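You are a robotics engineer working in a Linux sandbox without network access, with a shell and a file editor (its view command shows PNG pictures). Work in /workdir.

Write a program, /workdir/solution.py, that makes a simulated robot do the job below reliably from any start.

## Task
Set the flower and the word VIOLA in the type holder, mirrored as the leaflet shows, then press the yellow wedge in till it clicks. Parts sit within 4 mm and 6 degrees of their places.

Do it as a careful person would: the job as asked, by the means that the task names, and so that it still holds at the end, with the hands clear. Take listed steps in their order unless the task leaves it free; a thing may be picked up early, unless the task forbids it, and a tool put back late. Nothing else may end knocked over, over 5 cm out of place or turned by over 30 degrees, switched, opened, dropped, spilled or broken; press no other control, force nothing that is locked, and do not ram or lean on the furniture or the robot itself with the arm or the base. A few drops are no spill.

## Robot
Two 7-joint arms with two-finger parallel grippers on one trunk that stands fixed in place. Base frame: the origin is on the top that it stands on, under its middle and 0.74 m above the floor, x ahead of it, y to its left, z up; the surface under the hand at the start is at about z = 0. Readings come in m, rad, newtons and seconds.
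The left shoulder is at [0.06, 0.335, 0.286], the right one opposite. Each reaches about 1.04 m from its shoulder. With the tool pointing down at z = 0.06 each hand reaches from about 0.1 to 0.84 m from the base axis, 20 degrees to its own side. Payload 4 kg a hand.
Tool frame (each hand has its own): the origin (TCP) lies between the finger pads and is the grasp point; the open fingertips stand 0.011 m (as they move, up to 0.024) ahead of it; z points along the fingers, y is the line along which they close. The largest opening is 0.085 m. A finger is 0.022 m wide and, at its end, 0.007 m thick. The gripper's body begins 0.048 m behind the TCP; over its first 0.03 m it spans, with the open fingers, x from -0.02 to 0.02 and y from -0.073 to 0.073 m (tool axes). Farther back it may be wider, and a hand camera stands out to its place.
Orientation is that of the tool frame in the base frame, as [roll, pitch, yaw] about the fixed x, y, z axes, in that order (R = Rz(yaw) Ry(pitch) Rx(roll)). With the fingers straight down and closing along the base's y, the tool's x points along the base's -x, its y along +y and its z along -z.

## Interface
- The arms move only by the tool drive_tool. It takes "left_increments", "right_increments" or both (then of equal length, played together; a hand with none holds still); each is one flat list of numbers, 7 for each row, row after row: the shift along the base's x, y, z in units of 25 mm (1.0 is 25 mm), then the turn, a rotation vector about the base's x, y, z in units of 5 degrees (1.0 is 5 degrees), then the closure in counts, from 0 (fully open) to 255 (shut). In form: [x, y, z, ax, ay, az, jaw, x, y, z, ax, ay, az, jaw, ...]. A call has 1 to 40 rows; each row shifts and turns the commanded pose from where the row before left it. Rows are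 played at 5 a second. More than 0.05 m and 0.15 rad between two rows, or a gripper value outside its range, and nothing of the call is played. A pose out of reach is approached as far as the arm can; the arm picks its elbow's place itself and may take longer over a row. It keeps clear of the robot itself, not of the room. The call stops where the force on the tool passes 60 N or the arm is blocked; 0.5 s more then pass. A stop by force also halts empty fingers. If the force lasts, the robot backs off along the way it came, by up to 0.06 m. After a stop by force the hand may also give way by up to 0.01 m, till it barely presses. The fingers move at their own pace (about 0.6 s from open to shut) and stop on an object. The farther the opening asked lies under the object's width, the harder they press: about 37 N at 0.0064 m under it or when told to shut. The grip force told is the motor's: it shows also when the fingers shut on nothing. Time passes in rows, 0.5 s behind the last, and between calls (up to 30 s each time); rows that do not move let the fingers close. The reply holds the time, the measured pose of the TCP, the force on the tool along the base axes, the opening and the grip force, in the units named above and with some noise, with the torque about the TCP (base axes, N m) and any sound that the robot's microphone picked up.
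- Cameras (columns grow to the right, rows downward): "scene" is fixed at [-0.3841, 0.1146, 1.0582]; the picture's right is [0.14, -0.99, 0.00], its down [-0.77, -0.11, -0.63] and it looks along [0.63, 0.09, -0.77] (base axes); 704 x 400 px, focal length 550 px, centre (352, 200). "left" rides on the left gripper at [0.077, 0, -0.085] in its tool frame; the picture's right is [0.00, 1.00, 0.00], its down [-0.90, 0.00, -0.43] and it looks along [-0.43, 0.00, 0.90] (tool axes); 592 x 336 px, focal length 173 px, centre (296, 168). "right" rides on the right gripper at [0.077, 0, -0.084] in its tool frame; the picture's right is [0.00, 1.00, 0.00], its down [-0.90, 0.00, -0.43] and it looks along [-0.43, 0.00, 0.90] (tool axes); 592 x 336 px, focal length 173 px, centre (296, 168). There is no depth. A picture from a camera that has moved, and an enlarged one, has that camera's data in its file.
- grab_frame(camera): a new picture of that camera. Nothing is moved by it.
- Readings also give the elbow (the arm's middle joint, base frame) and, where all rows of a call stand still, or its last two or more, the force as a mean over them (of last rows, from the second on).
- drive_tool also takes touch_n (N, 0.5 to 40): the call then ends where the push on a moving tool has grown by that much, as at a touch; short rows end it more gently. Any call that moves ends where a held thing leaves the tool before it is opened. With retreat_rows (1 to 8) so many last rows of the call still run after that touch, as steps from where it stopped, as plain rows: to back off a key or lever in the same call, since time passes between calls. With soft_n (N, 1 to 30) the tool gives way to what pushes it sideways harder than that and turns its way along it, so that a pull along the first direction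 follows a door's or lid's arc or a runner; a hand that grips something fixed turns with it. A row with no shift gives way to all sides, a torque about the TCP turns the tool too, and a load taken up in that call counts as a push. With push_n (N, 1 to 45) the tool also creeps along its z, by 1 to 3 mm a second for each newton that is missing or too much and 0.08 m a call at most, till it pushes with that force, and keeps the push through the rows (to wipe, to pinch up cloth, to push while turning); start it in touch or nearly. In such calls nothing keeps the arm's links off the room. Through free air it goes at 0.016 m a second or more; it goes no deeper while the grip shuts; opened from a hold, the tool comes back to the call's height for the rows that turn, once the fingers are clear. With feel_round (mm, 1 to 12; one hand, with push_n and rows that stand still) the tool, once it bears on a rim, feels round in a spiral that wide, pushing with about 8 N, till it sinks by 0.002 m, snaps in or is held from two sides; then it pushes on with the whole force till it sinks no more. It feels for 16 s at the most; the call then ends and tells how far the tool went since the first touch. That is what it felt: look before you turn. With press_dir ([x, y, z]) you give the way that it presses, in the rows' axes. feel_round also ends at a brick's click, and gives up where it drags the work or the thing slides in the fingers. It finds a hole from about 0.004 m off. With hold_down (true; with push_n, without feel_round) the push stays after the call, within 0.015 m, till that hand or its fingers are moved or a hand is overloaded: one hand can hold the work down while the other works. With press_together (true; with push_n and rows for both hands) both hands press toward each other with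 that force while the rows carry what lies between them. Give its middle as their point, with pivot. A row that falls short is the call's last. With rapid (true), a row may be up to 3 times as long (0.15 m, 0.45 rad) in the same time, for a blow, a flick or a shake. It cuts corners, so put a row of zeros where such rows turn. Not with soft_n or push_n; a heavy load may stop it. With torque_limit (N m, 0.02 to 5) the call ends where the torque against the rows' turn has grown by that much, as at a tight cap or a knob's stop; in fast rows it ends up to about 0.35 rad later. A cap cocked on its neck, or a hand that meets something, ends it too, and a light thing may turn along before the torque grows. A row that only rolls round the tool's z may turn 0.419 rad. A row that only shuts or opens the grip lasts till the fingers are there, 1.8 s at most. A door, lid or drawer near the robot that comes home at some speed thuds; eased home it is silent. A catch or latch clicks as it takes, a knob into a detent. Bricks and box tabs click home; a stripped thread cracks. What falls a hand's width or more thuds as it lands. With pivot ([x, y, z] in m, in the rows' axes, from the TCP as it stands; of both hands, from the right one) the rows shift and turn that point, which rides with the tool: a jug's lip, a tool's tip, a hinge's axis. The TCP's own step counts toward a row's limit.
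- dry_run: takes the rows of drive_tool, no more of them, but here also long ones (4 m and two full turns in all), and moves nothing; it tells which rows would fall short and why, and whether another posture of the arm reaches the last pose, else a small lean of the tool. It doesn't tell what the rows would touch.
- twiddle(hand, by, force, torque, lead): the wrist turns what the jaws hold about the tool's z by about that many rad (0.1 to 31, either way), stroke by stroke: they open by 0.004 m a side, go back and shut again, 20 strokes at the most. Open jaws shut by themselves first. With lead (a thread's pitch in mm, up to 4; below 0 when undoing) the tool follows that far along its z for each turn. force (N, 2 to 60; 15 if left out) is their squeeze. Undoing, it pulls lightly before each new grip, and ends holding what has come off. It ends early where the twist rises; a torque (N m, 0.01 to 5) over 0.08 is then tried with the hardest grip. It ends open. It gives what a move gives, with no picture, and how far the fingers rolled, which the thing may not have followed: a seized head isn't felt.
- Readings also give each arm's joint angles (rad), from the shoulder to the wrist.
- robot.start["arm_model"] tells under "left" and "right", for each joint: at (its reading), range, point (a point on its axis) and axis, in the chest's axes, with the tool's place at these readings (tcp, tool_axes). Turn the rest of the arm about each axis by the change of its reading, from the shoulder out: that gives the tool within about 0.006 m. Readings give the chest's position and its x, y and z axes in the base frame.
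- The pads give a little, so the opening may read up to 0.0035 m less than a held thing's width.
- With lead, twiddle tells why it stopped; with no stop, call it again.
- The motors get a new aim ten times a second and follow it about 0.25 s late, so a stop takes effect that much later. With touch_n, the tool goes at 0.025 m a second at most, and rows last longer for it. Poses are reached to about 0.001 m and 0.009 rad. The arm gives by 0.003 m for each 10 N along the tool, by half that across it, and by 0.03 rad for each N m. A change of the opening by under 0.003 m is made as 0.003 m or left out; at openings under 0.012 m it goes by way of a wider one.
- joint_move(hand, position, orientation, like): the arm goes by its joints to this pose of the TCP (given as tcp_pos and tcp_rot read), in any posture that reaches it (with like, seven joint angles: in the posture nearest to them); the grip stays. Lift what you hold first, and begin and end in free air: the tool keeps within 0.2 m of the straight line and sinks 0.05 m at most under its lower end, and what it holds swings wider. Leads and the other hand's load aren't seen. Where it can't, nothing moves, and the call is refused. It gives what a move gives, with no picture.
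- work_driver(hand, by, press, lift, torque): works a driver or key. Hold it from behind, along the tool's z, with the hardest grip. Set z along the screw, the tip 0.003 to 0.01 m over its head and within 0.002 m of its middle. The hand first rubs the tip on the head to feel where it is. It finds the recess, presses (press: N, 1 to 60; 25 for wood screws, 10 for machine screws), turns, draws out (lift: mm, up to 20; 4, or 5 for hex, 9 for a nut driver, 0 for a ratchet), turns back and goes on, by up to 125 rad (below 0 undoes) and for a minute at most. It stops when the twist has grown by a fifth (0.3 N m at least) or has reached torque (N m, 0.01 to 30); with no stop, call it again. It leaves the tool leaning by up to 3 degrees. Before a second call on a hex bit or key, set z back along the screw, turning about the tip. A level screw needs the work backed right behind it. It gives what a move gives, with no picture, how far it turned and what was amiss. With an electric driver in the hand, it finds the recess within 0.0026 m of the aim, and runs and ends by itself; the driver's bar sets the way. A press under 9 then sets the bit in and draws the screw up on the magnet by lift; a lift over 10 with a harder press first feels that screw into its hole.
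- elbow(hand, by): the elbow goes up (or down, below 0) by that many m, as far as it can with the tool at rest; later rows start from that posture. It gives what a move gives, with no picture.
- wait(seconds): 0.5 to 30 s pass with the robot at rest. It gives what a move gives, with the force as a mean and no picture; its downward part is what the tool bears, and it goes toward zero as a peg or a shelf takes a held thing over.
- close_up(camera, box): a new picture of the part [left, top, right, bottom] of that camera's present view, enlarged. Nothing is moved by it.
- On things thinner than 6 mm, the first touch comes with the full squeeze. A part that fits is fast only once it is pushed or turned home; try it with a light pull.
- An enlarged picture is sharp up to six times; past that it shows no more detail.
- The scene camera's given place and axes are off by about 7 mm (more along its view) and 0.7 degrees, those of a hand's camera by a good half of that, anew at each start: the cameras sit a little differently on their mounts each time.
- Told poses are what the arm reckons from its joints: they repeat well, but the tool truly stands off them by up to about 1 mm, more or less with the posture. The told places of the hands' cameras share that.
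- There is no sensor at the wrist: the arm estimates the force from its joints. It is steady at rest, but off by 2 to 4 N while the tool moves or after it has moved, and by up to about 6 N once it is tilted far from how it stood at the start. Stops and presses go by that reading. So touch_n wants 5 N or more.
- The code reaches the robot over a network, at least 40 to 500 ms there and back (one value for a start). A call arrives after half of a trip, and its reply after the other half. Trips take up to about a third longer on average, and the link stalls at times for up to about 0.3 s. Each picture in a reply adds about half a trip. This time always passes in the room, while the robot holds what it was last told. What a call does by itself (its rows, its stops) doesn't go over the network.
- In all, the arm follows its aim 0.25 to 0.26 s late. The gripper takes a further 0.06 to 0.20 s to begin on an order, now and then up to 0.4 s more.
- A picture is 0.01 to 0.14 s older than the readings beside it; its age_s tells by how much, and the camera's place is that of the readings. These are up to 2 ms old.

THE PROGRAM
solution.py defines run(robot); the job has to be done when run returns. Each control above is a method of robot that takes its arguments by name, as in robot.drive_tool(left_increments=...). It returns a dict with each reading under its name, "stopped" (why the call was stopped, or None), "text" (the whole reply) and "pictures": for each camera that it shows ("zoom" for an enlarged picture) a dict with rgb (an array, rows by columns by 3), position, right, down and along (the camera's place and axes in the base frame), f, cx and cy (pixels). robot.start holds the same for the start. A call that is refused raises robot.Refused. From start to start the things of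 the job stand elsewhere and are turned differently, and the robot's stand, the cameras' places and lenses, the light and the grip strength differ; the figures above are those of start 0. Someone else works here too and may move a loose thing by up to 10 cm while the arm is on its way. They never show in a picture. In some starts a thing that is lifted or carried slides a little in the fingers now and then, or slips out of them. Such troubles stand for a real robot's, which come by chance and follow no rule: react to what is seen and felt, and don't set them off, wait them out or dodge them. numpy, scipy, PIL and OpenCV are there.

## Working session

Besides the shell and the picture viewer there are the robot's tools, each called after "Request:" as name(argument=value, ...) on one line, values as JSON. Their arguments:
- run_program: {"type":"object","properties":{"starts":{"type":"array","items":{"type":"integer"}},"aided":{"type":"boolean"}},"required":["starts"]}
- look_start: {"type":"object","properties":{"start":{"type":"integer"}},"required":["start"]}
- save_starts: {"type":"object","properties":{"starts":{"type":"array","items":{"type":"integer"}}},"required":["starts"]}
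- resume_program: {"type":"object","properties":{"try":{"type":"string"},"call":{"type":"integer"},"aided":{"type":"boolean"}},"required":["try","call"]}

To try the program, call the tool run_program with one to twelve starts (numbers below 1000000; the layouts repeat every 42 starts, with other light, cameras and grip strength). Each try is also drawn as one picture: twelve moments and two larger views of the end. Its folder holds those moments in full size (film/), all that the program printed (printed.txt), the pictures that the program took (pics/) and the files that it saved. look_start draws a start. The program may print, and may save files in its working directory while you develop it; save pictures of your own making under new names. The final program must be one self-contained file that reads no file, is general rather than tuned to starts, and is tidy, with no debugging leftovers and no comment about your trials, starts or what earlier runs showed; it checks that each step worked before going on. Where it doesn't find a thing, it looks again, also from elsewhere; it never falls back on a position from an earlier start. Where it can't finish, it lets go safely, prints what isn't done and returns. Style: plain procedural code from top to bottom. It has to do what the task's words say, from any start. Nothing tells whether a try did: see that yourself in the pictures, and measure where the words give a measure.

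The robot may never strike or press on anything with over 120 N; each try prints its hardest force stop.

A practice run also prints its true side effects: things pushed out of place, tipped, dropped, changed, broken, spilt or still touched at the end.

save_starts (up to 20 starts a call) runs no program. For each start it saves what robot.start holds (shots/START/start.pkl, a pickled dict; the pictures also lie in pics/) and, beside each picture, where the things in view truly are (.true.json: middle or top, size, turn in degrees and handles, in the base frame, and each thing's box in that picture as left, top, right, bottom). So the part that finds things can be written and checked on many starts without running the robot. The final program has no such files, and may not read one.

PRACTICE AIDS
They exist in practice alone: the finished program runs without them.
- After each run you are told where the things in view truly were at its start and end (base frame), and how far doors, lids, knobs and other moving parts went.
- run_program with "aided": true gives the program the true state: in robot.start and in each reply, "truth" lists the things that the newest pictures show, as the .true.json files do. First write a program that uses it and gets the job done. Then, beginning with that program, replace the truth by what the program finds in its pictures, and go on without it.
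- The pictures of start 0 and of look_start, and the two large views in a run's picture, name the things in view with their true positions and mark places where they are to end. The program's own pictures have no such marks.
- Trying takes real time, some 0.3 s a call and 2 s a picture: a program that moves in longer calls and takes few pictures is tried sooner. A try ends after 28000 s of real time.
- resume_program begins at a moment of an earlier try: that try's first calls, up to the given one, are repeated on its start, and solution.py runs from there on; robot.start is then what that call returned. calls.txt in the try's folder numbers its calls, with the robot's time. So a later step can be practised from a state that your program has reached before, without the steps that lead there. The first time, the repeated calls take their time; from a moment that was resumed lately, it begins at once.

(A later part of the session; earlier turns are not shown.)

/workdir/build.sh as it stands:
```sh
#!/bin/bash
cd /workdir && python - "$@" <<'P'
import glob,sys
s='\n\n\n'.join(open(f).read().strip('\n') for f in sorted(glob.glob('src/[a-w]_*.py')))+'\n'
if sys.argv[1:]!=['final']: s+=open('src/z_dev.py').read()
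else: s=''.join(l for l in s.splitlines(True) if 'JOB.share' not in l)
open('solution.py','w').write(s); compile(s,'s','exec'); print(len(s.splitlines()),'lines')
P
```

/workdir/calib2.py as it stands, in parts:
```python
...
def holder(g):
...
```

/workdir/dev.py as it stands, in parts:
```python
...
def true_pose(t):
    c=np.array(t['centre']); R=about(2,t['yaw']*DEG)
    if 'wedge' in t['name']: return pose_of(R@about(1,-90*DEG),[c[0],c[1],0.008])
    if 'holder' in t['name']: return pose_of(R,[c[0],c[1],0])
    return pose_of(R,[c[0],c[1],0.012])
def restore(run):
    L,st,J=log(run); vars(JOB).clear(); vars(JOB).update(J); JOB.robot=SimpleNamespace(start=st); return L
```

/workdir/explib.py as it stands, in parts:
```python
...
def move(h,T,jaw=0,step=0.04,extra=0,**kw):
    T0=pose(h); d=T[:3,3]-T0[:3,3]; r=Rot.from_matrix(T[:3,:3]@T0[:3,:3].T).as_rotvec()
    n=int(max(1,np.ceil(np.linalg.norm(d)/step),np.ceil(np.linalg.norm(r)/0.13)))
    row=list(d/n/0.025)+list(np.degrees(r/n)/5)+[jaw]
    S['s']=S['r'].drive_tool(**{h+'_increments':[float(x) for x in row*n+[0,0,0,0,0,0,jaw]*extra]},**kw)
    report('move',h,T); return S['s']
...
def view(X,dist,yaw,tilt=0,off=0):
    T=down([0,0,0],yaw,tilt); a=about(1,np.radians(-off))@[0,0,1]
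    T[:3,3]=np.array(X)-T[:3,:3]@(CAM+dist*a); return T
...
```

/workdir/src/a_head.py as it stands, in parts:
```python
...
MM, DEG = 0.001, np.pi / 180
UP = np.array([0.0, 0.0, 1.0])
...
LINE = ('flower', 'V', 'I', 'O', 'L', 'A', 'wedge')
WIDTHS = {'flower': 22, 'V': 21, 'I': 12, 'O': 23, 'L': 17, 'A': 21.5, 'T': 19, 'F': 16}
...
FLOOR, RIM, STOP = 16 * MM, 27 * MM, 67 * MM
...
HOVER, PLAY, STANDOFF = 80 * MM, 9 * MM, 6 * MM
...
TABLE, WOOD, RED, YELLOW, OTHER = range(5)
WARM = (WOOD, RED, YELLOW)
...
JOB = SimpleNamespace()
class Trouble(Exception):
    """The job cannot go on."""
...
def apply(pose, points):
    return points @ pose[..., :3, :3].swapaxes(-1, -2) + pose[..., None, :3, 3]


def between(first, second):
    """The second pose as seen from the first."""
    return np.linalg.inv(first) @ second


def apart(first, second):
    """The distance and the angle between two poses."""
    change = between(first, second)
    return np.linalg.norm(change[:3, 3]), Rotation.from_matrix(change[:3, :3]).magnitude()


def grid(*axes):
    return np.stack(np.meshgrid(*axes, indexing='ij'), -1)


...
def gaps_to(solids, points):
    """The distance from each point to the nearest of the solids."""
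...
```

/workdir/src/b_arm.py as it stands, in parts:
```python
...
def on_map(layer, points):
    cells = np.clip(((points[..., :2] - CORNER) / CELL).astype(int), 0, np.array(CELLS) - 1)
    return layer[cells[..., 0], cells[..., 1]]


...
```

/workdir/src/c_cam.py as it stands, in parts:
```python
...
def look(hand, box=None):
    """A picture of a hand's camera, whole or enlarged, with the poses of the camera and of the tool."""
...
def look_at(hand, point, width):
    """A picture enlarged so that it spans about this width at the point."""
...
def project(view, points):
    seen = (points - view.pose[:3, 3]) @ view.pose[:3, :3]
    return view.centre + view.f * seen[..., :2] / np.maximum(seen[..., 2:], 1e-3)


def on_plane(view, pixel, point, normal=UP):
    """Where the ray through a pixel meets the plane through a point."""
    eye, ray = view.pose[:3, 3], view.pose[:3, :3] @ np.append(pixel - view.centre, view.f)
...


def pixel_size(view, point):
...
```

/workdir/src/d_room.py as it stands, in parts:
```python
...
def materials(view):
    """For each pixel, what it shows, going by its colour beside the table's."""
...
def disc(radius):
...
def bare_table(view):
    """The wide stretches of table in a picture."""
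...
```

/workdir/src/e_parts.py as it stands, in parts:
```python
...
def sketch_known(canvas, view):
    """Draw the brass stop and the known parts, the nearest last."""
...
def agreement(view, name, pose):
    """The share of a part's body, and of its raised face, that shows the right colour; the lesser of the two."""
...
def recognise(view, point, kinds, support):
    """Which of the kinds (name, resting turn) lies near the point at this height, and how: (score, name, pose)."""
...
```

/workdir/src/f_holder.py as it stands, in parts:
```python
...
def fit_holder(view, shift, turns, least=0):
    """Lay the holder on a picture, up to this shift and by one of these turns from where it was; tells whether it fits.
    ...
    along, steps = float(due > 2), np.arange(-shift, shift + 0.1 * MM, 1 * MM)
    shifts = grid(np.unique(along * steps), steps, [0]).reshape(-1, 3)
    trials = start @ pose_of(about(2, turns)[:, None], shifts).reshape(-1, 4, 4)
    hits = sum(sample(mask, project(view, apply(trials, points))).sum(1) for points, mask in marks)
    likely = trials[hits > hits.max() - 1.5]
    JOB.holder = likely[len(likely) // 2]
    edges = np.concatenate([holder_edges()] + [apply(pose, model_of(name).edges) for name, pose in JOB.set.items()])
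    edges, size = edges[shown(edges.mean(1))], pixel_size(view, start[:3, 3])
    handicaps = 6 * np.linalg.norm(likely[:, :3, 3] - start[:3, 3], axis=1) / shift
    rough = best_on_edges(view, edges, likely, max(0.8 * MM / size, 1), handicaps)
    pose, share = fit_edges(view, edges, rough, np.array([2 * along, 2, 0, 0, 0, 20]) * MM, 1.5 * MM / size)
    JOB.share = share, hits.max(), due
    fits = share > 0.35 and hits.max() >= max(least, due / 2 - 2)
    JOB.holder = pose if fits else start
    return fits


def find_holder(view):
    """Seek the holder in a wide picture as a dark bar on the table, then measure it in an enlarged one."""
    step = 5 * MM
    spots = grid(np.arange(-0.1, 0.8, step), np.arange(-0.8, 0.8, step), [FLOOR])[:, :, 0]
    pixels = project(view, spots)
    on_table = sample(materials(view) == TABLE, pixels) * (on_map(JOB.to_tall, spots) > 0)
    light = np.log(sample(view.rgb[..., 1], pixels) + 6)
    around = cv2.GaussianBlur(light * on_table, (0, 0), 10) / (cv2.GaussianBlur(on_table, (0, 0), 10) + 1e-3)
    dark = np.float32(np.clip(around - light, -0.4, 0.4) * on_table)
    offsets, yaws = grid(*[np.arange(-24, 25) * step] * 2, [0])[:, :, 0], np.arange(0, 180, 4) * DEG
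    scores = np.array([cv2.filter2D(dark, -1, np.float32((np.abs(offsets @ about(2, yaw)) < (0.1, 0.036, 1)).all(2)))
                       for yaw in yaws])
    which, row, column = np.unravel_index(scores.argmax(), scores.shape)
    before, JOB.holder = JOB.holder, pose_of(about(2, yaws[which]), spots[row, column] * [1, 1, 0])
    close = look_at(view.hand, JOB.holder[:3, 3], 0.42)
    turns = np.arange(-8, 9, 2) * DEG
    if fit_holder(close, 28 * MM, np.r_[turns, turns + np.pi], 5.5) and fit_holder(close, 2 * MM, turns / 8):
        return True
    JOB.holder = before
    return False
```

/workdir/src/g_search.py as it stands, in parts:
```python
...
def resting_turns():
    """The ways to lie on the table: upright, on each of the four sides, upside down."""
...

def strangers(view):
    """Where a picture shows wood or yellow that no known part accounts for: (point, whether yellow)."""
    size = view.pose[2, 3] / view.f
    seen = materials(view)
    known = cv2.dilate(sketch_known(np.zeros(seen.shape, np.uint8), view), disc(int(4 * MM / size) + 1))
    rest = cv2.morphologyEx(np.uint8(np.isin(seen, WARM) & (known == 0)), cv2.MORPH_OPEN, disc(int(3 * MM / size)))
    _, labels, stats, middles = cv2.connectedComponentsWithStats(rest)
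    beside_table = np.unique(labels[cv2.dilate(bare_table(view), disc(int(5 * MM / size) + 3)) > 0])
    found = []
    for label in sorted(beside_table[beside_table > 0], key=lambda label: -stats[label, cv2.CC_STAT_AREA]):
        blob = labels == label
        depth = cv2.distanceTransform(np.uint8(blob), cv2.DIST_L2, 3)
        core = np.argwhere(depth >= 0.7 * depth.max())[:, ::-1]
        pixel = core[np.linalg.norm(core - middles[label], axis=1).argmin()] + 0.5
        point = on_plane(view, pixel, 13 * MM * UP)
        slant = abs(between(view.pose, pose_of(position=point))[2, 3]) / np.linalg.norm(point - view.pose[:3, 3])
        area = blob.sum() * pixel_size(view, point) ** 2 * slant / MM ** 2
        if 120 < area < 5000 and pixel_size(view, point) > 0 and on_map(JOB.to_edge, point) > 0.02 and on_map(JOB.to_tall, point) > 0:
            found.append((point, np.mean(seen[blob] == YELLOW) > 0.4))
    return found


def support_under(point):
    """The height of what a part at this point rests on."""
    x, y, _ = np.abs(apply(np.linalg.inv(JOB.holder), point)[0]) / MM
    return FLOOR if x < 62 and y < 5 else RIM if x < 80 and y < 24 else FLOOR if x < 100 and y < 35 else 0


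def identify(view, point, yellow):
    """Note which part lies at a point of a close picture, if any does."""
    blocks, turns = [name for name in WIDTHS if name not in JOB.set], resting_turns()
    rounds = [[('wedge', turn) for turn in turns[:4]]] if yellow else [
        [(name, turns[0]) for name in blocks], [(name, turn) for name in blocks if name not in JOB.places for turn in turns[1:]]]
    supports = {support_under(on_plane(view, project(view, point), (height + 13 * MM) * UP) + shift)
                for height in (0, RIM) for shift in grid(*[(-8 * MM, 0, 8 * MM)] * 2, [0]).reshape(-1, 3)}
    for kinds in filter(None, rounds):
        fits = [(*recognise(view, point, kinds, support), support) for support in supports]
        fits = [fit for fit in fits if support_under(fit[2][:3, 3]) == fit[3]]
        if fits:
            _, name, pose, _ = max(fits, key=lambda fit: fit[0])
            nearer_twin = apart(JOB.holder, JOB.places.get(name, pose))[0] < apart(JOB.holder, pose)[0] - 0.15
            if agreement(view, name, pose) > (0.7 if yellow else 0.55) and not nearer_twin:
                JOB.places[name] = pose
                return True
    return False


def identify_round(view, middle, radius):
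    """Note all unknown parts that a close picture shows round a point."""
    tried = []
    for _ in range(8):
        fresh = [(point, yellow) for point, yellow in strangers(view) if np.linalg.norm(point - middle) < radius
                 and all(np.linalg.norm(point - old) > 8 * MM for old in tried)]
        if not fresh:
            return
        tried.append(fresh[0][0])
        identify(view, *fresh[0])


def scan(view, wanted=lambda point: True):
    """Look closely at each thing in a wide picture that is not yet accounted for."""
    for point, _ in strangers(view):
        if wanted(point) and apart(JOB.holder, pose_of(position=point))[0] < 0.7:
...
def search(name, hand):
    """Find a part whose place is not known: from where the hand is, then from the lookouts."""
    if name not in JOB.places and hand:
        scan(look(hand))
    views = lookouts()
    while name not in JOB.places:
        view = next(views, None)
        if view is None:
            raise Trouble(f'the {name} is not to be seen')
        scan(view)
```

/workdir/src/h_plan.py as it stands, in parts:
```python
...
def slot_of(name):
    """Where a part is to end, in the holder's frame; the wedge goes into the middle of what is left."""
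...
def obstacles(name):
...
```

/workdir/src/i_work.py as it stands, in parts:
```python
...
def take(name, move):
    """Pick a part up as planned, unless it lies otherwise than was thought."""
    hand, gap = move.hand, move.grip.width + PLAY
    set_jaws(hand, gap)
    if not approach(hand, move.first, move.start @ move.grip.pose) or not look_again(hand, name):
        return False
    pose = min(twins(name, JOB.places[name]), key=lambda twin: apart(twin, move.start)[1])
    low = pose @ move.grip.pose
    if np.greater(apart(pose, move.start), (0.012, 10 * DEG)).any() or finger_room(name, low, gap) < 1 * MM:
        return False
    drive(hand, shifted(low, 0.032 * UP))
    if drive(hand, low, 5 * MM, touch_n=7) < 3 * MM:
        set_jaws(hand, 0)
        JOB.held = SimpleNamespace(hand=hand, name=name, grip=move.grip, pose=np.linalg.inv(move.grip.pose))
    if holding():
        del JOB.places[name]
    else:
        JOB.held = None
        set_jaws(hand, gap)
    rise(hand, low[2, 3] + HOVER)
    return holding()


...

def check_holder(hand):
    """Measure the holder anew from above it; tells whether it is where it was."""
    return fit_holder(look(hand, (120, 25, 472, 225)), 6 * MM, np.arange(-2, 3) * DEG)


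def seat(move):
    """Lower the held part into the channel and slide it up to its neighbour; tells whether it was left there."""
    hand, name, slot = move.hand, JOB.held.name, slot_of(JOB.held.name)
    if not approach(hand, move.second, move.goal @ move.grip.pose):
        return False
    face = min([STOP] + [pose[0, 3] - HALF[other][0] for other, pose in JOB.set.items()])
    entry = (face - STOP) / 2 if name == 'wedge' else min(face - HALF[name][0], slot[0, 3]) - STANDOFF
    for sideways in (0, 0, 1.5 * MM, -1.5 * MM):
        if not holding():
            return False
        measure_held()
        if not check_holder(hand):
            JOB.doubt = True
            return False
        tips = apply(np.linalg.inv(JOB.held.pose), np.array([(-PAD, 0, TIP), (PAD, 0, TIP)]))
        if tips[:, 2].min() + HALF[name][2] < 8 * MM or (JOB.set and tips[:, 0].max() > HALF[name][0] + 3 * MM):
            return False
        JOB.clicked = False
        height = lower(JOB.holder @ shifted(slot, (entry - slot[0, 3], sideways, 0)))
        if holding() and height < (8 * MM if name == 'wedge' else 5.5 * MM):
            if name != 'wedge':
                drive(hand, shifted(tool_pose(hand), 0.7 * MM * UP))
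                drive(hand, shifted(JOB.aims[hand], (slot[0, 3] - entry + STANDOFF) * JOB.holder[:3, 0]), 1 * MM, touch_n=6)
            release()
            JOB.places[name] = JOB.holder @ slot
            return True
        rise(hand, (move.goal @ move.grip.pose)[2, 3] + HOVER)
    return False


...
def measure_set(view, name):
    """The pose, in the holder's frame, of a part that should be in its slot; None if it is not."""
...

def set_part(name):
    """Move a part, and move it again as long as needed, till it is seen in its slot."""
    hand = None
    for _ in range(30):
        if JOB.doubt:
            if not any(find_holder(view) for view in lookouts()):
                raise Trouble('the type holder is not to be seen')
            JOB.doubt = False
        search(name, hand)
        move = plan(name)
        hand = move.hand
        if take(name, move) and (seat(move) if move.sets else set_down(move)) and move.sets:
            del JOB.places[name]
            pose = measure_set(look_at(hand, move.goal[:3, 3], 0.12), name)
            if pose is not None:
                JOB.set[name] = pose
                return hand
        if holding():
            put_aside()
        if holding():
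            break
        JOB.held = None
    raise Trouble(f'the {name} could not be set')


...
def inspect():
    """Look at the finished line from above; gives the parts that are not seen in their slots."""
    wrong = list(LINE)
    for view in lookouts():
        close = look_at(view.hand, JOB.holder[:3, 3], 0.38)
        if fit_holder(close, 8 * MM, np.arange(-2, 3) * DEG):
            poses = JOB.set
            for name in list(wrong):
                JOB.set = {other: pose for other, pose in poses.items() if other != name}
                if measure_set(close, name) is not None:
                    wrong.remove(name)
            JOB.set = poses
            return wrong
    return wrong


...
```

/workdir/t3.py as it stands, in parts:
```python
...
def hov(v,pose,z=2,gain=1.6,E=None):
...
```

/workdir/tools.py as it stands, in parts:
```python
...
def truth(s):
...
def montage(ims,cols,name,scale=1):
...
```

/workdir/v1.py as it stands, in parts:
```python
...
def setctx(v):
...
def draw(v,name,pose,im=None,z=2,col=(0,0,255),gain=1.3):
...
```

```bash
cd /workdir && python - <<'P'
p='src/f_holder.py'; s=open(p).read()
s=s.replace("""    handicaps = 6 * np.linalg.norm(likely[:, :3, 3] - start[:3, 3], axis=1) / shift
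""","""    handicaps = 3 * np.linalg.norm(apply(likely - start, grid((-STOP, STOP), [0], [0])[:, 0, 0]), axis=2).sum(1) / shift
""")
s=s.replace("def find_holder(view):","""def refit_holder(view):
    return fit_holder(view, 6 * MM, np.arange(-2, 3) * DEG)


def find_holder(view):""")
open(p,'w').write(s)

p='src/g_search.py'; s=open(p).read()
a=s.index('def strangers'); b=s.index('def identify_round')
s=s[:a]+'''def support_under(point):
    """The height of what a part at this point rests on."""
    x, y, _ = np.abs(apply(np.linalg.inv(JOB.holder), point)[0]) / MM
    return FLOOR if x < 62 and y < 5 else RIM if x < 80 and y < 24 else FLOOR if x < 100 and y < 35 else 0


def strangers(view):
    """Where a picture shows wood or yellow that no known part accounts for: (point, whether yellow)."""
    size, seen = view.pose[2, 3] / view.f, materials(view)
    known = cv2.dilate(sketch_known(np.zeros(seen.shape, np.uint8), view), disc(int(4 * MM / size) + 1))
    rest = cv2.morphologyEx(np.uint8(np.isin(seen, WARM) & (known == 0)), cv2.MORPH_OPEN, disc(int(3 * MM / size)))
    _, labels, stats, middles = cv2.connectedComponentsWithStats(rest)
    beside_table = labels[cv2.dilate(bare_table(view), disc(int(5 * MM / size) + 3)) > 0]
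    found = []
    for label in 1 + np.argsort(-stats[1:, cv2.CC_STAT_AREA]):
        blob = labels == label
        depth = cv2.distanceTransform(np.uint8(blob), cv2.DIST_L2, 3)
        core = np.argwhere(depth >= 0.7 * depth.max())[:, ::-1]
        pixel = core[np.linalg.norm(core - middles[label], axis=1).argmin()] + 0.5
        point = on_plane(view, pixel, 13 * MM * UP)
        slant = view.f / np.linalg.norm([*(pixel - view.centre), view.f])
        area = blob.sum() * pixel_size(view, point) ** 2 * slant / MM ** 2
        in_room = pixel_size(view, point) > 0 and on_map(JOB.to_edge, point) > 0.02 and on_map(JOB.to_tall, point) > 0
        if 120 < area < 5000 and in_room and (label in beside_table or support_under(on_plane(view, pixel, 0.04 * UP))):
            found.append((point, np.mean(seen[blob] == YELLOW) > 0.4))
    return found


def identify(view, point, yellow):
    """Note which part lies at a point of a close picture, if any does.

    Only a block that has gone missing can lie on its side or face, so that is tried last and for those alone.
    """
    blocks, turns = [name for name in WIDTHS if name not in JOB.set], resting_turns()
    upright = [(name, turns[0]) for name in blocks]
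    fallen = [(name, turn) for name in blocks if name in LINE and name not in JOB.places for turn in turns[1:]]
    supports = {support_under(on_plane(view, project(view, point), (height + 13 * MM) * UP) + shift)
                for height in (0, RIM) for shift in grid(*[(-8 * MM, 0, 8 * MM)] * 2, [0]).reshape(-1, 3)}
    fits, share = [], 0
    for kinds in [[('wedge', turn) for turn in turns[:4]]] if yellow else [upright, fallen]:
        for support in supports if kinds and share < 0.72 else []:
            score, name, pose = recognise(view, point, kinds, support)
            if support_under(pose[:3, 3]) == support and gaps_to(obstacles(name), pose[None, :3, 3]) > 3 * MM:
                fits.append((score, name, pose))
        if fits:
            _, name, pose = max(fits, key=lambda fit: fit[0])
            share = agreement(view, name, pose)
    if share > (0.7 if yellow else 0.55) and apart(JOB.holder, pose)[0] < apart(JOB.holder, JOB.places.get(name, pose))[0] + 0.15:
        JOB.places[name] = pose


'''+s[b:]
s=s.replace("""            raise Trouble(f'the {name} is not to be seen')
        scan(view)
""","""            raise Trouble(f'the {name} is not to be seen')
        find_holder(view)
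        scan(view)
""")
open(p,'w').write(s)

p='src/i_work.py'; s=open(p).read()
s=s.replace('''def check_holder(hand):
    """Measure the holder anew from above it; tells whether it is where it was."""
    return fit_holder(look(hand, (120, 25, 472, 225)), 6 * MM, np.arange(-2, 3) * DEG)
''','''def check_holder(hand):
    """Measure the holder anew from above it; tells whether it is where it was."""
    return refit_holder(look(hand, (120, 25, 472, 225)))
''')
s=s.replace("(slot[0, 3] - entry + STANDOFF) * JOB.holder[:3, 0])","(slot[0, 3] - entry + 8 * MM) * JOB.holder[:3, 0])")
s=s.replace('''            del JOB.places[name]
            pose = measure_set(look_at(hand, move.goal[:3, 3], 0.12), name)
            if pose is not None:
                JOB.set[name] = pose
                return hand
''','''            view = look_at(hand, move.goal[:3, 3], 0.16)
            refit_holder(view)
            del JOB.places[name]
            pose = measure_set(view, name)
            if pose is not None:
                JOB.set[name] = pose
                return hand
''')
s=s.replace("if fit_holder(close, 8 * MM, np.arange(-2, 3) * DEG):","if refit_holder(close):")
open(p,'w').write(s)
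P
grep -n "_ident" src/z_dev.py; ./build.sh
```

```text
70:_ident=identify
72:    old=dict(JOB.places); r=_ident(view,point,yellow)
1365 lines
```

Request:
run_program(starts=[7,1,2,4,10,11,19,20], aided=true)

```text
start 7: the program ran to its end; ended at 284 s after 184 calls; force stops 0; side effects: none; picture: runs/018_start7/film.png
truly, at the start (base frame, m): type holder middle [0.223, 0.421, 0.014], turned 51.0 degrees; flower block middle [0.298, 0.248, 0.013], turned 69.0 degrees; letter v block middle [0.438, 0.08, 0.013], turned -115.0 degrees; letter i block middle [0.413, 0.22, 0.013], turned -165.0 degrees; letter o block middle [0.349, 0.126, 0.013], turned 6.0 degrees; letter l block middle [0.303, 0.321, 0.013], turned 86.0 degrees; letter a block middle [0.198, 0.122, 0.013], turned 11.0 degrees; yellow wedge middle [0.126, 0.177, 0.008], turned 147.0 degrees; leaflet middle [0.599, 0.02, 0.133], turned -131.0 degrees; letter t block middle [0.437, 0.397, 0.013], turned -131.0 degrees; letter f block middle [0.14, 0.1, 0.013], turned -141.0 degrees
truly, at the end (base frame, m): type holder middle [0.223, 0.421, 0.014], turned 51.0 degrees; flower block middle [0.258, 0.465, 0.029], turned 51.0 degrees; letter v block middle [0.245, 0.448, 0.029], turned 51.0 degrees; letter i block middle [0.235, 0.435, 0.029], turned -129.0 degrees; letter o block middle [0.224, 0.421, 0.029], turned 51.0 degrees; letter l block middle [0.212, 0.406, 0.029], turned 51.0 degrees; letter a block middle [0.2, 0.391, 0.029], turned 51.0 degrees; yellow wedge middle [0.186, 0.375, 0.031], turned 51.0 degrees
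The line is set and the wedge has clicked.

start 1: the program ran to its end; ended at 520 s after 265 calls; force stops 0; side effects: none; picture: runs/018_start1/film.png
truly, at the start (base frame, m): type holder middle [0.293, 0.128, 0.014], turned 37.0 degrees; flower block middle [0.359, 0.335, 0.013], turned 13.0 degrees; letter v block middle [0.2, 0.324, 0.013], turned 129.0 degrees; letter i block middle [0.317, 0.368, 0.013], turned -40.0 degrees; letter o block middle [0.383, 0.252, 0.013], turned 35.0 degrees; letter l block middle [0.239, 0.232, 0.013], turned -123.0 degrees; letter a block middle [0.083, 0.142, 0.013], turned -68.0 degrees; yellow wedge middle [0.23, 0.403, 0.008], turned -9.0 degrees; leaflet middle [0.604, 0.063, 0.133], turned -129.0 degrees; letter t block middle [0.437, 0.398, 0.013], turned -131.0 degrees; letter f block middle [0.14, 0.1, 0.013], turned -141.0 degrees
truly, at the end (base frame, m): type holder middle [0.293, 0.128, 0.014], turned 37.0 degrees; flower block middle [0.338, 0.161, 0.029], turned 37.0 degrees; letter v block middle [0.321, 0.149, 0.029], turned 37.0 degrees; letter i block middle [0.307, 0.139, 0.029], turned -143.0 degrees; letter o block middle [0.293, 0.129, 0.029], turned 37.0 degrees; letter l block middle [0.277, 0.117, 0.029], turned 37.0 degrees; letter a block middle [0.262, 0.105, 0.029], turned 37.0 degrees; yellow wedge middle [0.245, 0.093, 0.031], turned 36.0 degrees
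The line is set and the wedge has clicked.

start 2: the program ran to its end; ended at 350 s after 212 calls; force stops 0; side effects: none; picture: runs/018_start2/film.png
truly, at the start (base frame, m): type holder middle [0.153, -0.058, 0.014], turned -92.0 degrees; flower block middle [0.378, -0.002, 0.013], turned -21.0 degrees; letter v block middle [0.257, 0.09, 0.013], turned -11.0 degrees; letter i block middle [0.086, -0.249, 0.013], turned 154.0 degrees; letter o block middle [0.239, -0.258, 0.013], turned -34.0 degrees; letter l block middle [0.157, -0.379, 0.013], turned -145.0 degrees; letter a block middle [0.289, -0.061, 0.013], turned -156.0 degrees; yellow wedge middle [0.238, -0.176, 0.008], turned 0.0 degrees; leaflet middle [0.546, -0.091, 0.133], turned -84.0 degrees; letter t block middle [0.178, 0.14, 0.013], turned -86.0 degrees
truly, at the end (base frame, m): type holder middle [0.153, -0.058, 0.014], turned -92.0 degrees; flower block middle [0.15, -0.115, 0.029], turned -92.0 degrees; letter v block middle [0.151, -0.093, 0.029], turned -92.0 degrees; letter i block middle [0.152, -0.077, 0.029], turned -92.0 degrees; letter o block middle [0.153, -0.059, 0.029], turned -92.0 degrees; letter l block middle [0.154, -0.039, 0.029], turned -92.0 degrees; letter a block middle [0.154, -0.02, 0.029], turned -92.0 degrees; yellow wedge middle [0.155, 0.001, 0.031], turned 88.0 degrees
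Not seen in place: I, A

start 4: the program ran to its end; ended at 541 s after 389 calls; force stops 0; side effects: none; picture: runs/018_start4/film.png
truly, at the start (base frame, m): type holder middle [0.19, 0.112, 0.014], turned -96.0 degrees; flower block middle [0.089, 0.121, 0.013], turned -172.0 degrees; letter v block middle [0.35, 0.345, 0.013], turned -35.0 degrees; letter i block middle [0.372, 0.182, 0.013], turned -156.0 degrees; letter o block middle [0.197, 0.272, 0.013], turned 76.0 degrees; letter l block middle [0.302, 0.158, 0.013], turned -27.0 degrees; letter a block middle [0.317, 0.252, 0.013], turned 160.0 degrees; yellow wedge middle [0.092, -0.019, 0.008], turned -1.0 degrees; leaflet middle [0.529, 0.087, 0.133], turned -94.0 degrees; letter f block middle [0.178, -0.08, 0.013], turned -96.0 degrees; letter t block middle [0.178, 0.34, 0.013], turned -86.0 degrees
truly, at the end (base frame, m): type holder middle [0.19, 0.112, 0.014], turned -96.0 degrees; flower block middle [0.184, 0.056, 0.029], turned -96.0 degrees; letter v block middle [0.186, 0.078, 0.029], turned -96.0 degrees; letter i block middle [0.188, 0.094, 0.029], turned -96.0 degrees; letter o block middle [0.19, 0.112, 0.029], turned 84.0 degrees; letter l block middle [0.302, 0.158, 0.013], turned -27.0 degrees; letter a block middle [0.317, 0.252, 0.013], turned 160.0 degrees; yellow wedge middle [0.092, -0.019, 0.008], turned -1.0 degrees
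Not done, because the O is out of reach. Still to set: O, L, A, wedge.

start 10: the program ran to its end; ended at 385 s after 234 calls; force stops 0; side effects: none; picture: runs/018_start10/film.png
truly, at the start (base frame, m): type holder middle [0.088, 0.138, 0.014], turned -10.0 degrees; flower block middle [0.28, 0.266, 0.013], turned -37.0 degrees; letter v block middle [0.111, 0.241, 0.013], turned 21.0 degrees; letter i block middle [0.185, -0.143, 0.013], turned 152.0 degrees; letter o block middle [0.237, -0.035, 0.013], turned -134.0 degrees; letter l block middle [0.388, 0.227, 0.013], turned 149.0 degrees; letter a block middle [0.242, 0.05, 0.013], turned -146.0 degrees; yellow wedge middle [0.239, 0.185, 0.008], turned 13.0 degrees; leaflet middle [0.574, 0.071, 0.133], turned -79.0 degrees; letter f block middle [0.228, -0.13, 0.013], turned -96.0 degrees; letter t block middle [0.228, 0.29, 0.013], turned -86.0 degrees
truly, at the end (base frame, m): type holder middle [0.088, 0.138, 0.014], turned -10.0 degrees; flower block middle [0.143, 0.127, 0.029], turned -10.0 degrees; letter v block middle [0.122, 0.132, 0.029], turned -10.0 degrees; letter i block middle [0.106, 0.135, 0.029], turned 170.0 degrees; letter o block middle [0.089, 0.137, 0.029], turned 170.0 degrees; letter l block middle [0.069, 0.141, 0.029], turned -10.0 degrees; letter a block middle [0.05, 0.145, 0.029], turned -10.0 degrees; yellow wedge middle [0.03, 0.148, 0.031], turned -9.0 degrees
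Not seen in place: I, wedge

start 11: the program ran to its end; ended at 489 s after 266 calls; force stops 0; side effects: none; picture: runs/018_start11/film.png
truly, at the start (base frame, m): type holder middle [0.188, 0.18, 0.014], turned -90.0 degrees; flower block middle [0.27, 0.185, 0.013], turned 126.0 degrees; letter v block middle [0.161, 0.443, 0.013], turned -169.0 degrees; letter i block middle [0.319, 0.217, 0.013], turned -116.0 degrees; letter o block middle [0.327, 0.15, 0.013], turned 158.0 degrees; letter l block middle [0.286, -0.025, 0.013], turned 77.0 degrees; letter a block middle [0.109, 0.025, 0.013], turned -159.0 degrees; yellow wedge middle [0.088, 0.147, 0.008], turned -152.0 degrees; leaflet middle [0.519, 0.062, 0.133], turned -79.0 degrees; letter f block middle [0.178, -0.03, 0.013], turned -96.0 degrees; letter t block middle [0.178, 0.39, 0.013], turned -86.0 degrees
truly, at the end (base frame, m): type holder middle [0.188, 0.18, 0.014], turned -90.0 degrees; flower block middle [0.188, 0.124, 0.029], turned -90.0 degrees; letter v block middle [0.188, 0.145, 0.029], turned -90.0 degrees; letter i block middle [0.188, 0.162, 0.029], turned -90.0 degrees; letter o block middle [0.188, 0.179, 0.029], turned 90.0 degrees; letter l block middle [0.188, 0.2, 0.029], turned -89.0 degrees; letter a block middle [0.188, 0.219, 0.029], turned -90.0 degrees; yellow wedge middle [0.188, 0.239, 0.031], turned -90.0 degrees
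The line is set and the wedge has clicked.

start 19: the program ran to its end; ended at 152 s after 95 calls; force stops 0; side effects: none; picture: runs/018_start19/film.png
truly, at the start (base frame, m): type holder middle [0.242, -0.079, 0.014], turned 99.0 degrees; flower block middle [0.123, -0.133, 0.013], turned 94.0 degrees; letter v block middle [0.186, 0.066, 0.013], turned -86.0 degrees; letter i block middle [0.364, -0.114, 0.013], turned 138.0 degrees; letter o block middle [0.332, -0.064, 0.013], turned 100.0 degrees; letter l block middle [0.343, -0.227, 0.013], turned 82.0 degrees; letter a block middle [0.145, -0.014, 0.013], turned -125.0 degrees; yellow wedge middle [0.379, -0.01, 0.008], turned 108.0 degrees; leaflet middle [0.567, -0.111, 0.133], turned -80.0 degrees; letter t block middle [0.228, 0.09, 0.013], turned -86.0 degrees; letter f block middle [0.228, -0.33, 0.013], turned -96.0 degrees
truly, at the end (base frame, m): type holder middle [0.242, -0.079, 0.014], turned 99.0 degrees; flower block middle [0.234, -0.023, 0.029], turned 99.0 degrees; letter v block middle [0.237, -0.044, 0.029], turned 99.0 degrees; letter i block middle [0.24, -0.061, 0.029], turned 99.0 degrees; letter o block middle [0.332, -0.064, 0.013], turned 100.0 degrees; letter l block middle [0.343, -0.227, 0.013], turned 82.0 degrees; letter a block middle [0.145, -0.014, 0.013], turned -125.0 degrees; yellow wedge middle [0.379, -0.01, 0.008], turned 108.0 degrees
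Not done, because the I is out of reach. Still to set: I, O, L, A, wedge.

start 20: the program ran to its end; ended at 110 s after 69 calls; force stops 0; side effects: none; picture: runs/018_start20/film.png
truly, at the start (base frame, m): type holder middle [0.173, -0.177, 0.014], turned -95.0 degrees; flower block middle [0.222, -0.009, 0.013], turned 32.0 degrees; letter v block middle [0.289, -0.202, 0.013], turned 161.0 degrees; letter o block middle [0.161, -0.006, 0.013], turned -107.0 degrees; letter l block middle [0.065, -0.117, 0.013], turned -71.0 degrees; letter a block middle [0.308, -0.15, 0.013], turned 76.0 degrees; yellow wedge middle [0.297, -0.262, 0.008], turned 22.0 degrees; leaflet middle [0.503, -0.263, 0.133], turned -95.0 degrees; letter t block middle [0.178, 0.04, 0.013], turned -86.0 degrees
truly, at the end (base frame, m): type holder middle [0.173, -0.177, 0.014], turned -95.0 degrees; flower block middle [0.168, -0.234, 0.029], turned -95.0 degrees; letter v block middle [0.17, -0.212, 0.029], turned -95.0 degrees; letter i block middle [0.084, -0.03, 0.013], turned -77.0 degrees; letter o block middle [0.161, -0.006, 0.013], turned -107.0 degrees; letter l block middle [0.065, -0.117, 0.013], turned -71.0 degrees; letter a block middle [0.308, -0.15, 0.013], turned 76.0 degrees; yellow wedge middle [0.297, -0.262, 0.008], turned 22.0 degrees; letter f block middle [0.178, -0.38, 0.013], turned -96.0 degrees; letter t block middle [0.178, 0.04, 0.013], turned -86.0 degrees; leaflet middle [0.503, -0.263, 0.133], turned -95.0 degrees
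Not done, because the I is out of reach. Still to set: I, O, L, A, wedge.
```

```bash
cd /workdir; python sm.py 018
```

```text
018_start1 
  29:f[l 0] notake 68:[l 0] notake 68:[l 0] h-0.5 ok(0.6) Vr20:-0.5/0.3
  146:I[l 0] slid(0.0,-4.5,3) h-1.4 MISFIT(3.5) 196:[r 0] h0.5 ok(0.0) Ol0:0.2/0.3
  274:L[r 0] SLIP notake 297:[r 0] h-0.8 ok(1.5) Ar0:-0.7/1.2
  381:w[l 30>30] h-0.1 425:[l -40>50] h1.3 467:[l 0] h0.8 ok(2.0) >press_wedge {['heard: snap']} >inspect ok(0.0) ok(0.3) ok(0.7) ok(0.9) ok(0.6) ok(0.7) ok(-1.8) >let_go END t520.0 cpu39
018_start2  fl0:-0.2/0.5 Vl0:-0.9/0.4
  92:I[lx -20>-20] h-0.5 123:[r 0] h0.0 NOFIT ok(0.1) Ol0:-0.3/0.2 Ll-10:0.0/1.7 Ar0:-0.5/0.9
  266:w[l -40>50] h0.9 309:[l 0] h1.1 ok(-1.3) >press_wedge {['heard: snap']} >inspect ok(1.0) ok(-0.1) MISFIT(-1.7) ok(0.3) ok(0.6) MISFIT(-1.0) ok(0.1) >let_go END t350.4 cpu30
018_start4  fr0:-1.1/-0.6 Vl-10:-0.5/1.3
  106:I[r 0] h-0.2 MISFIT(4.5) 153:[r 0] h0.8 MISFIT(4.5) 198:[r 0] h-0.5 MISFIT(4.3) 243:[r 0] h0.6 MISFIT(4.3) 288:[r 0] h0.5 MISFIT(4.4) 333:[r 0] h0.4 MISFIT(4.4) NOFIT 394:[r 0] h0.4 MISFIT(4.5) NOFIT 450:[r 0] h-0.4 ok(1.3)
  477:O[r 0] h-0.6 MISFIT(3.3) 504:[r 0] h-0.3 MISFIT(3.4) >let_go END t540.6 cpu74
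018_start7  fl20:-0.6/-0.2
  68:V[l -20] slid(0.0,-3.5,-0) h0.3 ok(-0.2) Il-10:-0.3/-0.8 Ol20:-0.6/-0.6 Ll30:-0.4/-1.0 Al30:-0.5/-0.1
  217:w[l 50>-40] h-0.8 248:[l -30] h-0.1 ok(-0.7) >press_wedge {['heard: snap']} >inspect ok(0.1) ok(-0.2) ok(0.3) ok(1.0) ok(1.1) ok(0.3) ok(-0.9) >let_go END t284.1 cpu18
018_start10  fr0:-0.8/-0.4
  66:V[r -30] {["right hand out of reach, approached as far as th} {["right hand out of reach, approached as far as th} notake 79:[r -30] {["right hand would fall short: row 1, 2, 3, 4, 5 (} notake 79:[rx -20>-20] h-0.2 107:[r 0] h-0.4 ok(0.6) Il20:0.4/0.2 Or0:-0.4/0.5 Lr0:0.1/2.1 Ar0:-0.1/1.2
  280:w[r 0>0] h0.1 302:[r 50>-40] h-0.7 335:[r 0] h0.4 ok(-0.6) >press_wedge {['heard: snap']} >inspect ok(0.0) ok(0.6) MISFIT(1.9) ok(0.6) ok(-1.9) ok(-0.2) MISFIT(-7.2) >let_go END t384.9 cpu32
018_start11  fr0:-0.3/-0.2
  84:V[l 40>40] h0.2 122:[l -20] h0.7 ok(-0.1)
  155:I[r 0] h-0.5 MISFIT(3.1) 212:[r 0] h-0.5 ok(0.2) Or0:-0.4/2.7 Lr0:-1.1/-0.2 Ar0:-0.3/-0.4
  351:w[r 0>0] h-0.4 378:[l -40>50] h1.1 424:[r 0] h0.8 ok(-1.4) >press_wedge {['heard: snap']} >inspect ok(0.2) ok(-0.8) ok(-0.5) ok(-0.7) ok(-1.1) ok(-0.9) ok(-1.1) >let_go END t488.9 cpu38
018_start19  fl0:-0.5/-0.1 Vl-20:0.4/0.4
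  96:I[r 0] h-0.1 MISFIT(3.6) >let_go END t151.5 cpu18
018_start20  fl0:-0.5/-0.0
  74:V[l 0] h-0.4 ok(0.1) >let_go notravel notravel END t110.3 cpu14
```

```bash
cd /workdir && cat > v10.py <<'P'
# set_part pictures with refit + measure_set replayed
from v1 import *
ims=[]
for run in sys.argv[2:]:
    L=restore(run)
    for i,v in enumerate(L):
        if v.who=='set_part':
            setctx(v); name=LINE[len(JOB.set)]
            if sys.argv[1]!='all' and name[0] not in sys.argv[1]: continue
            tp=true_pose(v.truth['type holder']) if 'type holder' in v.truth else None
            h0=JOB.holder; ok=refit_holder(v); sh=JOB.share; del JOB.places[name]; r=measure_set(v,name); pose=JOB.holder@slot_of(name)@JOB.share[2]
            tn=[k for k in NM if NM[k]==name][0]; tb=np.array(v.truth[tn]['centre'])
            print(run,v.name,name,'prior',ps(between(tp,h0)) if tp is not None else '','fit',ok,np.round(sh,2),ps(between(tp,JOB.holder)) if tp is not None else '',r is not None,np.round(JOB.share[:2],2),ps(JOB.share[2]),'err',((pose[:3,3]-tb)@JOB.holder[:3,:3]*1000).round(1)[:2],[round((p-slot_of(n))[0,3]*1000,1) for n,p in JOB.set.items()])
            im=hov(v,JOB.holder,z=1,gain=1.2)
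            for n,p in JOB.set.items(): im=draw(v,n,JOB.holder@p,im,z=1,col=(0,255,0))
            im=draw(v,name,pose,im,z=1); cv2.putText(im,run[4:]+' '+v.name,(3,16),0,0.6,(255,255,0),2); ims.append(im)
montage(ims[:12],3,'m.png',0.75)
P
OMP_NUM_THREADS=1 python v10.py IO 018_start19 018_start1 018_start11 018_start4
```

```text
018_start19 26r I prior (-1.3 -0.2 0.0|-0.0 0.0 -0.7) fit True [ 0.56 19.   16.  ] (-4.6 0.2 0.0|-0.0 0.0 -0.2) False [0.67 0.81] (3.6 -0.9 0.3|0.2 -0.6 -0.1) err [-1.2  0.1] [np.float64(-0.1), np.float64(0.4)]
018_start1 33l I prior (-1.4 0.4 0.0|-0.0 -0.0 -0.7) fit True [ 0.54 16.59 16.  ] (-4.9 0.1 0.0|0.0 -0.0 -0.8) False [0.62 0.9 ] (3.5 0.8 0.8|-0.1 -0.8 0.2) err [-1.1  0.2] [np.float64(0.6), np.float64(0.3)]
018_start1 42r I prior (0.9 -0.1 0.0|0.0 0.0 -0.8) fit True [ 0.69 16.   16.  ] (0.7 -0.1 0.0|-0.0 0.0 -0.7) True [0.75 0.86] (0.0 0.4 0.5|-0.1 0.3 -0.9) err [ 1.  -0.2] [np.float64(0.6), np.float64(0.3)]
018_start1 46l O prior (0.9 -0.2 0.0|-0.0 0.0 -0.7) fit True [ 0.56 16.   16.  ] (0.8 -0.3 0.0|-0.0 -0.0 -0.6) True [0.88 0.85] (0.3 0.3 1.0|0.1 0.5 0.8) err [1.6 0. ] [np.float64(0.6), np.float64(0.3), np.float64(0.0)]
018_start11 31r I prior (0.3 -0.4 0.0|0.0 0.0 0.2) fit True [ 0.56 19.   16.  ] (-3.3 -0.4 0.0|0.0 0.0 0.7) False [0.79 0.86] (3.1 -0.6 0.8|0.1 -1.0 -0.3) err [-0.2 -0.8] [np.float64(-0.2), np.float64(-0.1)]
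018_start11 46r I prior (0.1 -0.1 -0.0|0.0 -0.0 0.1) fit True [ 0.48 19.   17.  ] (-0.4 -0.4 -0.0|0.0 -0.0 0.4) True [0.79 0.87] (0.2 0.5 0.9|0.1 -0.9 -0.5) err [-0.1  0.2] [np.float64(-0.2), np.float64(-0.1)]
018_start11 50r O prior (-0.4 -0.5 0.0|0.0 0.0 -0.1) fit True [ 0.61 16.   16.  ] (-2.8 0.0 0.0|0.0 0.0 0.3) True [0.75 0.87] (2.7 -0.4 1.2|-0.1 -1.1 -0.4) err [-0.6 -0.3] [np.float64(-0.2), np.float64(-0.1), np.float64(0.2)]
018_start4 29r I prior (-2.3 -0.1 0.0|0.0 0.0 -0.1) fit True [ 0.72 19.59 19.  ] (-4.8 0.1 0.0|0.0 0.0 0.0) False [0.75 0.86] (4.5 -1.1 0.3|-0.2 -1.1 -0.2) err [-0.5  0.2] [np.float64(-0.6), np.float64(1.3)]
018_start4 42r I prior (-5.5 0.3 0.0|0.0 0.0 -0.1) fit True [ 0.67 19.   21.  ] (-4.8 0.1 0.0|0.0 0.0 -0.1) False [0.71 0.86] (4.5 0.2 0.4|-0.1 -1.2 0.1) err [-0.4  0.4] [np.float64(-0.6), np.float64(1.3)]
018_start4 56r I prior (-2.8 0.2 0.0|0.0 0.0 -0.2) fit True [ 0.62 19.02 19.  ] (-5.1 0.2 0.0|0.0 0.0 -0.0) False [0.67 0.86] (4.3 -0.0 0.5|0.1 -1.1 -0.2) err [-0.9  0.2] [np.float64(-0.6), np.float64(1.3)]
018_start4 70r I prior (-2.6 -0.1 0.0|0.0 0.0 -0.1) fit True [ 0.65 19.42 19.  ] (-4.8 0.3 0.0|0.0 0.0 0.0) False [0.67 0.83] (4.3 -0.1 0.7|0.1 -1.0 -0.0) err [-0.6  0.3] [np.float64(-0.6), np.float64(1.3)]
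018_start4 83r I prior (-0.2 -0.2 0.0|0.0 0.0 -0.2) fit True [ 0.65 18.57 16.  ] (-4.8 0.2 0.0|0.0 0.0 -0.0) False [0.71 0.88] (4.4 -0.9 0.5|-0.1 -1.2 -0.0) err [-0.4 -0.6] [np.float64(-0.6), np.float64(1.3)]
018_start4 96r I prior (-2.3 -0.1 0.0|0.0 0.0 -0.1) fit True [ 0.7 19.  17. ] (-4.7 0.2 0.0|0.0 0.0 -0.1) False [0.75 0.85] (4.4 -0.8 0.5|0.1 -1.2 -0.1) err [-0.4 -0.6] [np.float64(-0.6), np.float64(1.3)]
018_start4 117r I prior (-3.1 0.4 0.0|0.0 -0.0 -0.1) fit True [ 0.63 20.69 21.  ] (-5.0 0.1 0.0|0.0 -0.0 0.0) False [0.75 0.85] (4.5 0.3 0.4|-0.1 -1.1 -0.1) err [-0.7  0.6] [np.float64(-0.6), np.float64(1.3)]
018_start4 138r I prior (-0.3 0.1 0.0|0.0 -0.0 -0.3) fit True [ 0.64 21.   19.  ] (-2.0 0.5 0.0|0.0 -0.0 -0.0) True [0.75 0.87] (1.3 0.1 0.4|0.1 -1.2 -0.4) err [-0.9  0.7] [np.float64(-0.6), np.float64(1.3)]
018_start4 142r O prior (-0.4 0.3 0.0|0.0 -0.0 -0.1) fit True [ 0.6 16.  16. ] (-4.1 0.5 0.0|0.0 -0.0 -0.2) False [0.68 0.86] (3.3 -0.3 1.3|0.1 -1.0 -0.2) err [-0.3  0.2] [np.float64(-0.6), np.float64(1.3), np.float64(1.3)]
018_start4 148r O prior (-4.1 -0.3 0.0|0.0 -0.0 -0.5) fit True [ 0.67 16.   16.  ] (-4.5 0.5 0.0|0.0 -0.0 -0.1) False [0.79 0.88] (3.4 -0.6 1.3|0.0 -1.1 -0.2) err [-0.6 -0.1] [np.float64(-0.6), np.float64(1.3), np.float64(1.3)]
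```

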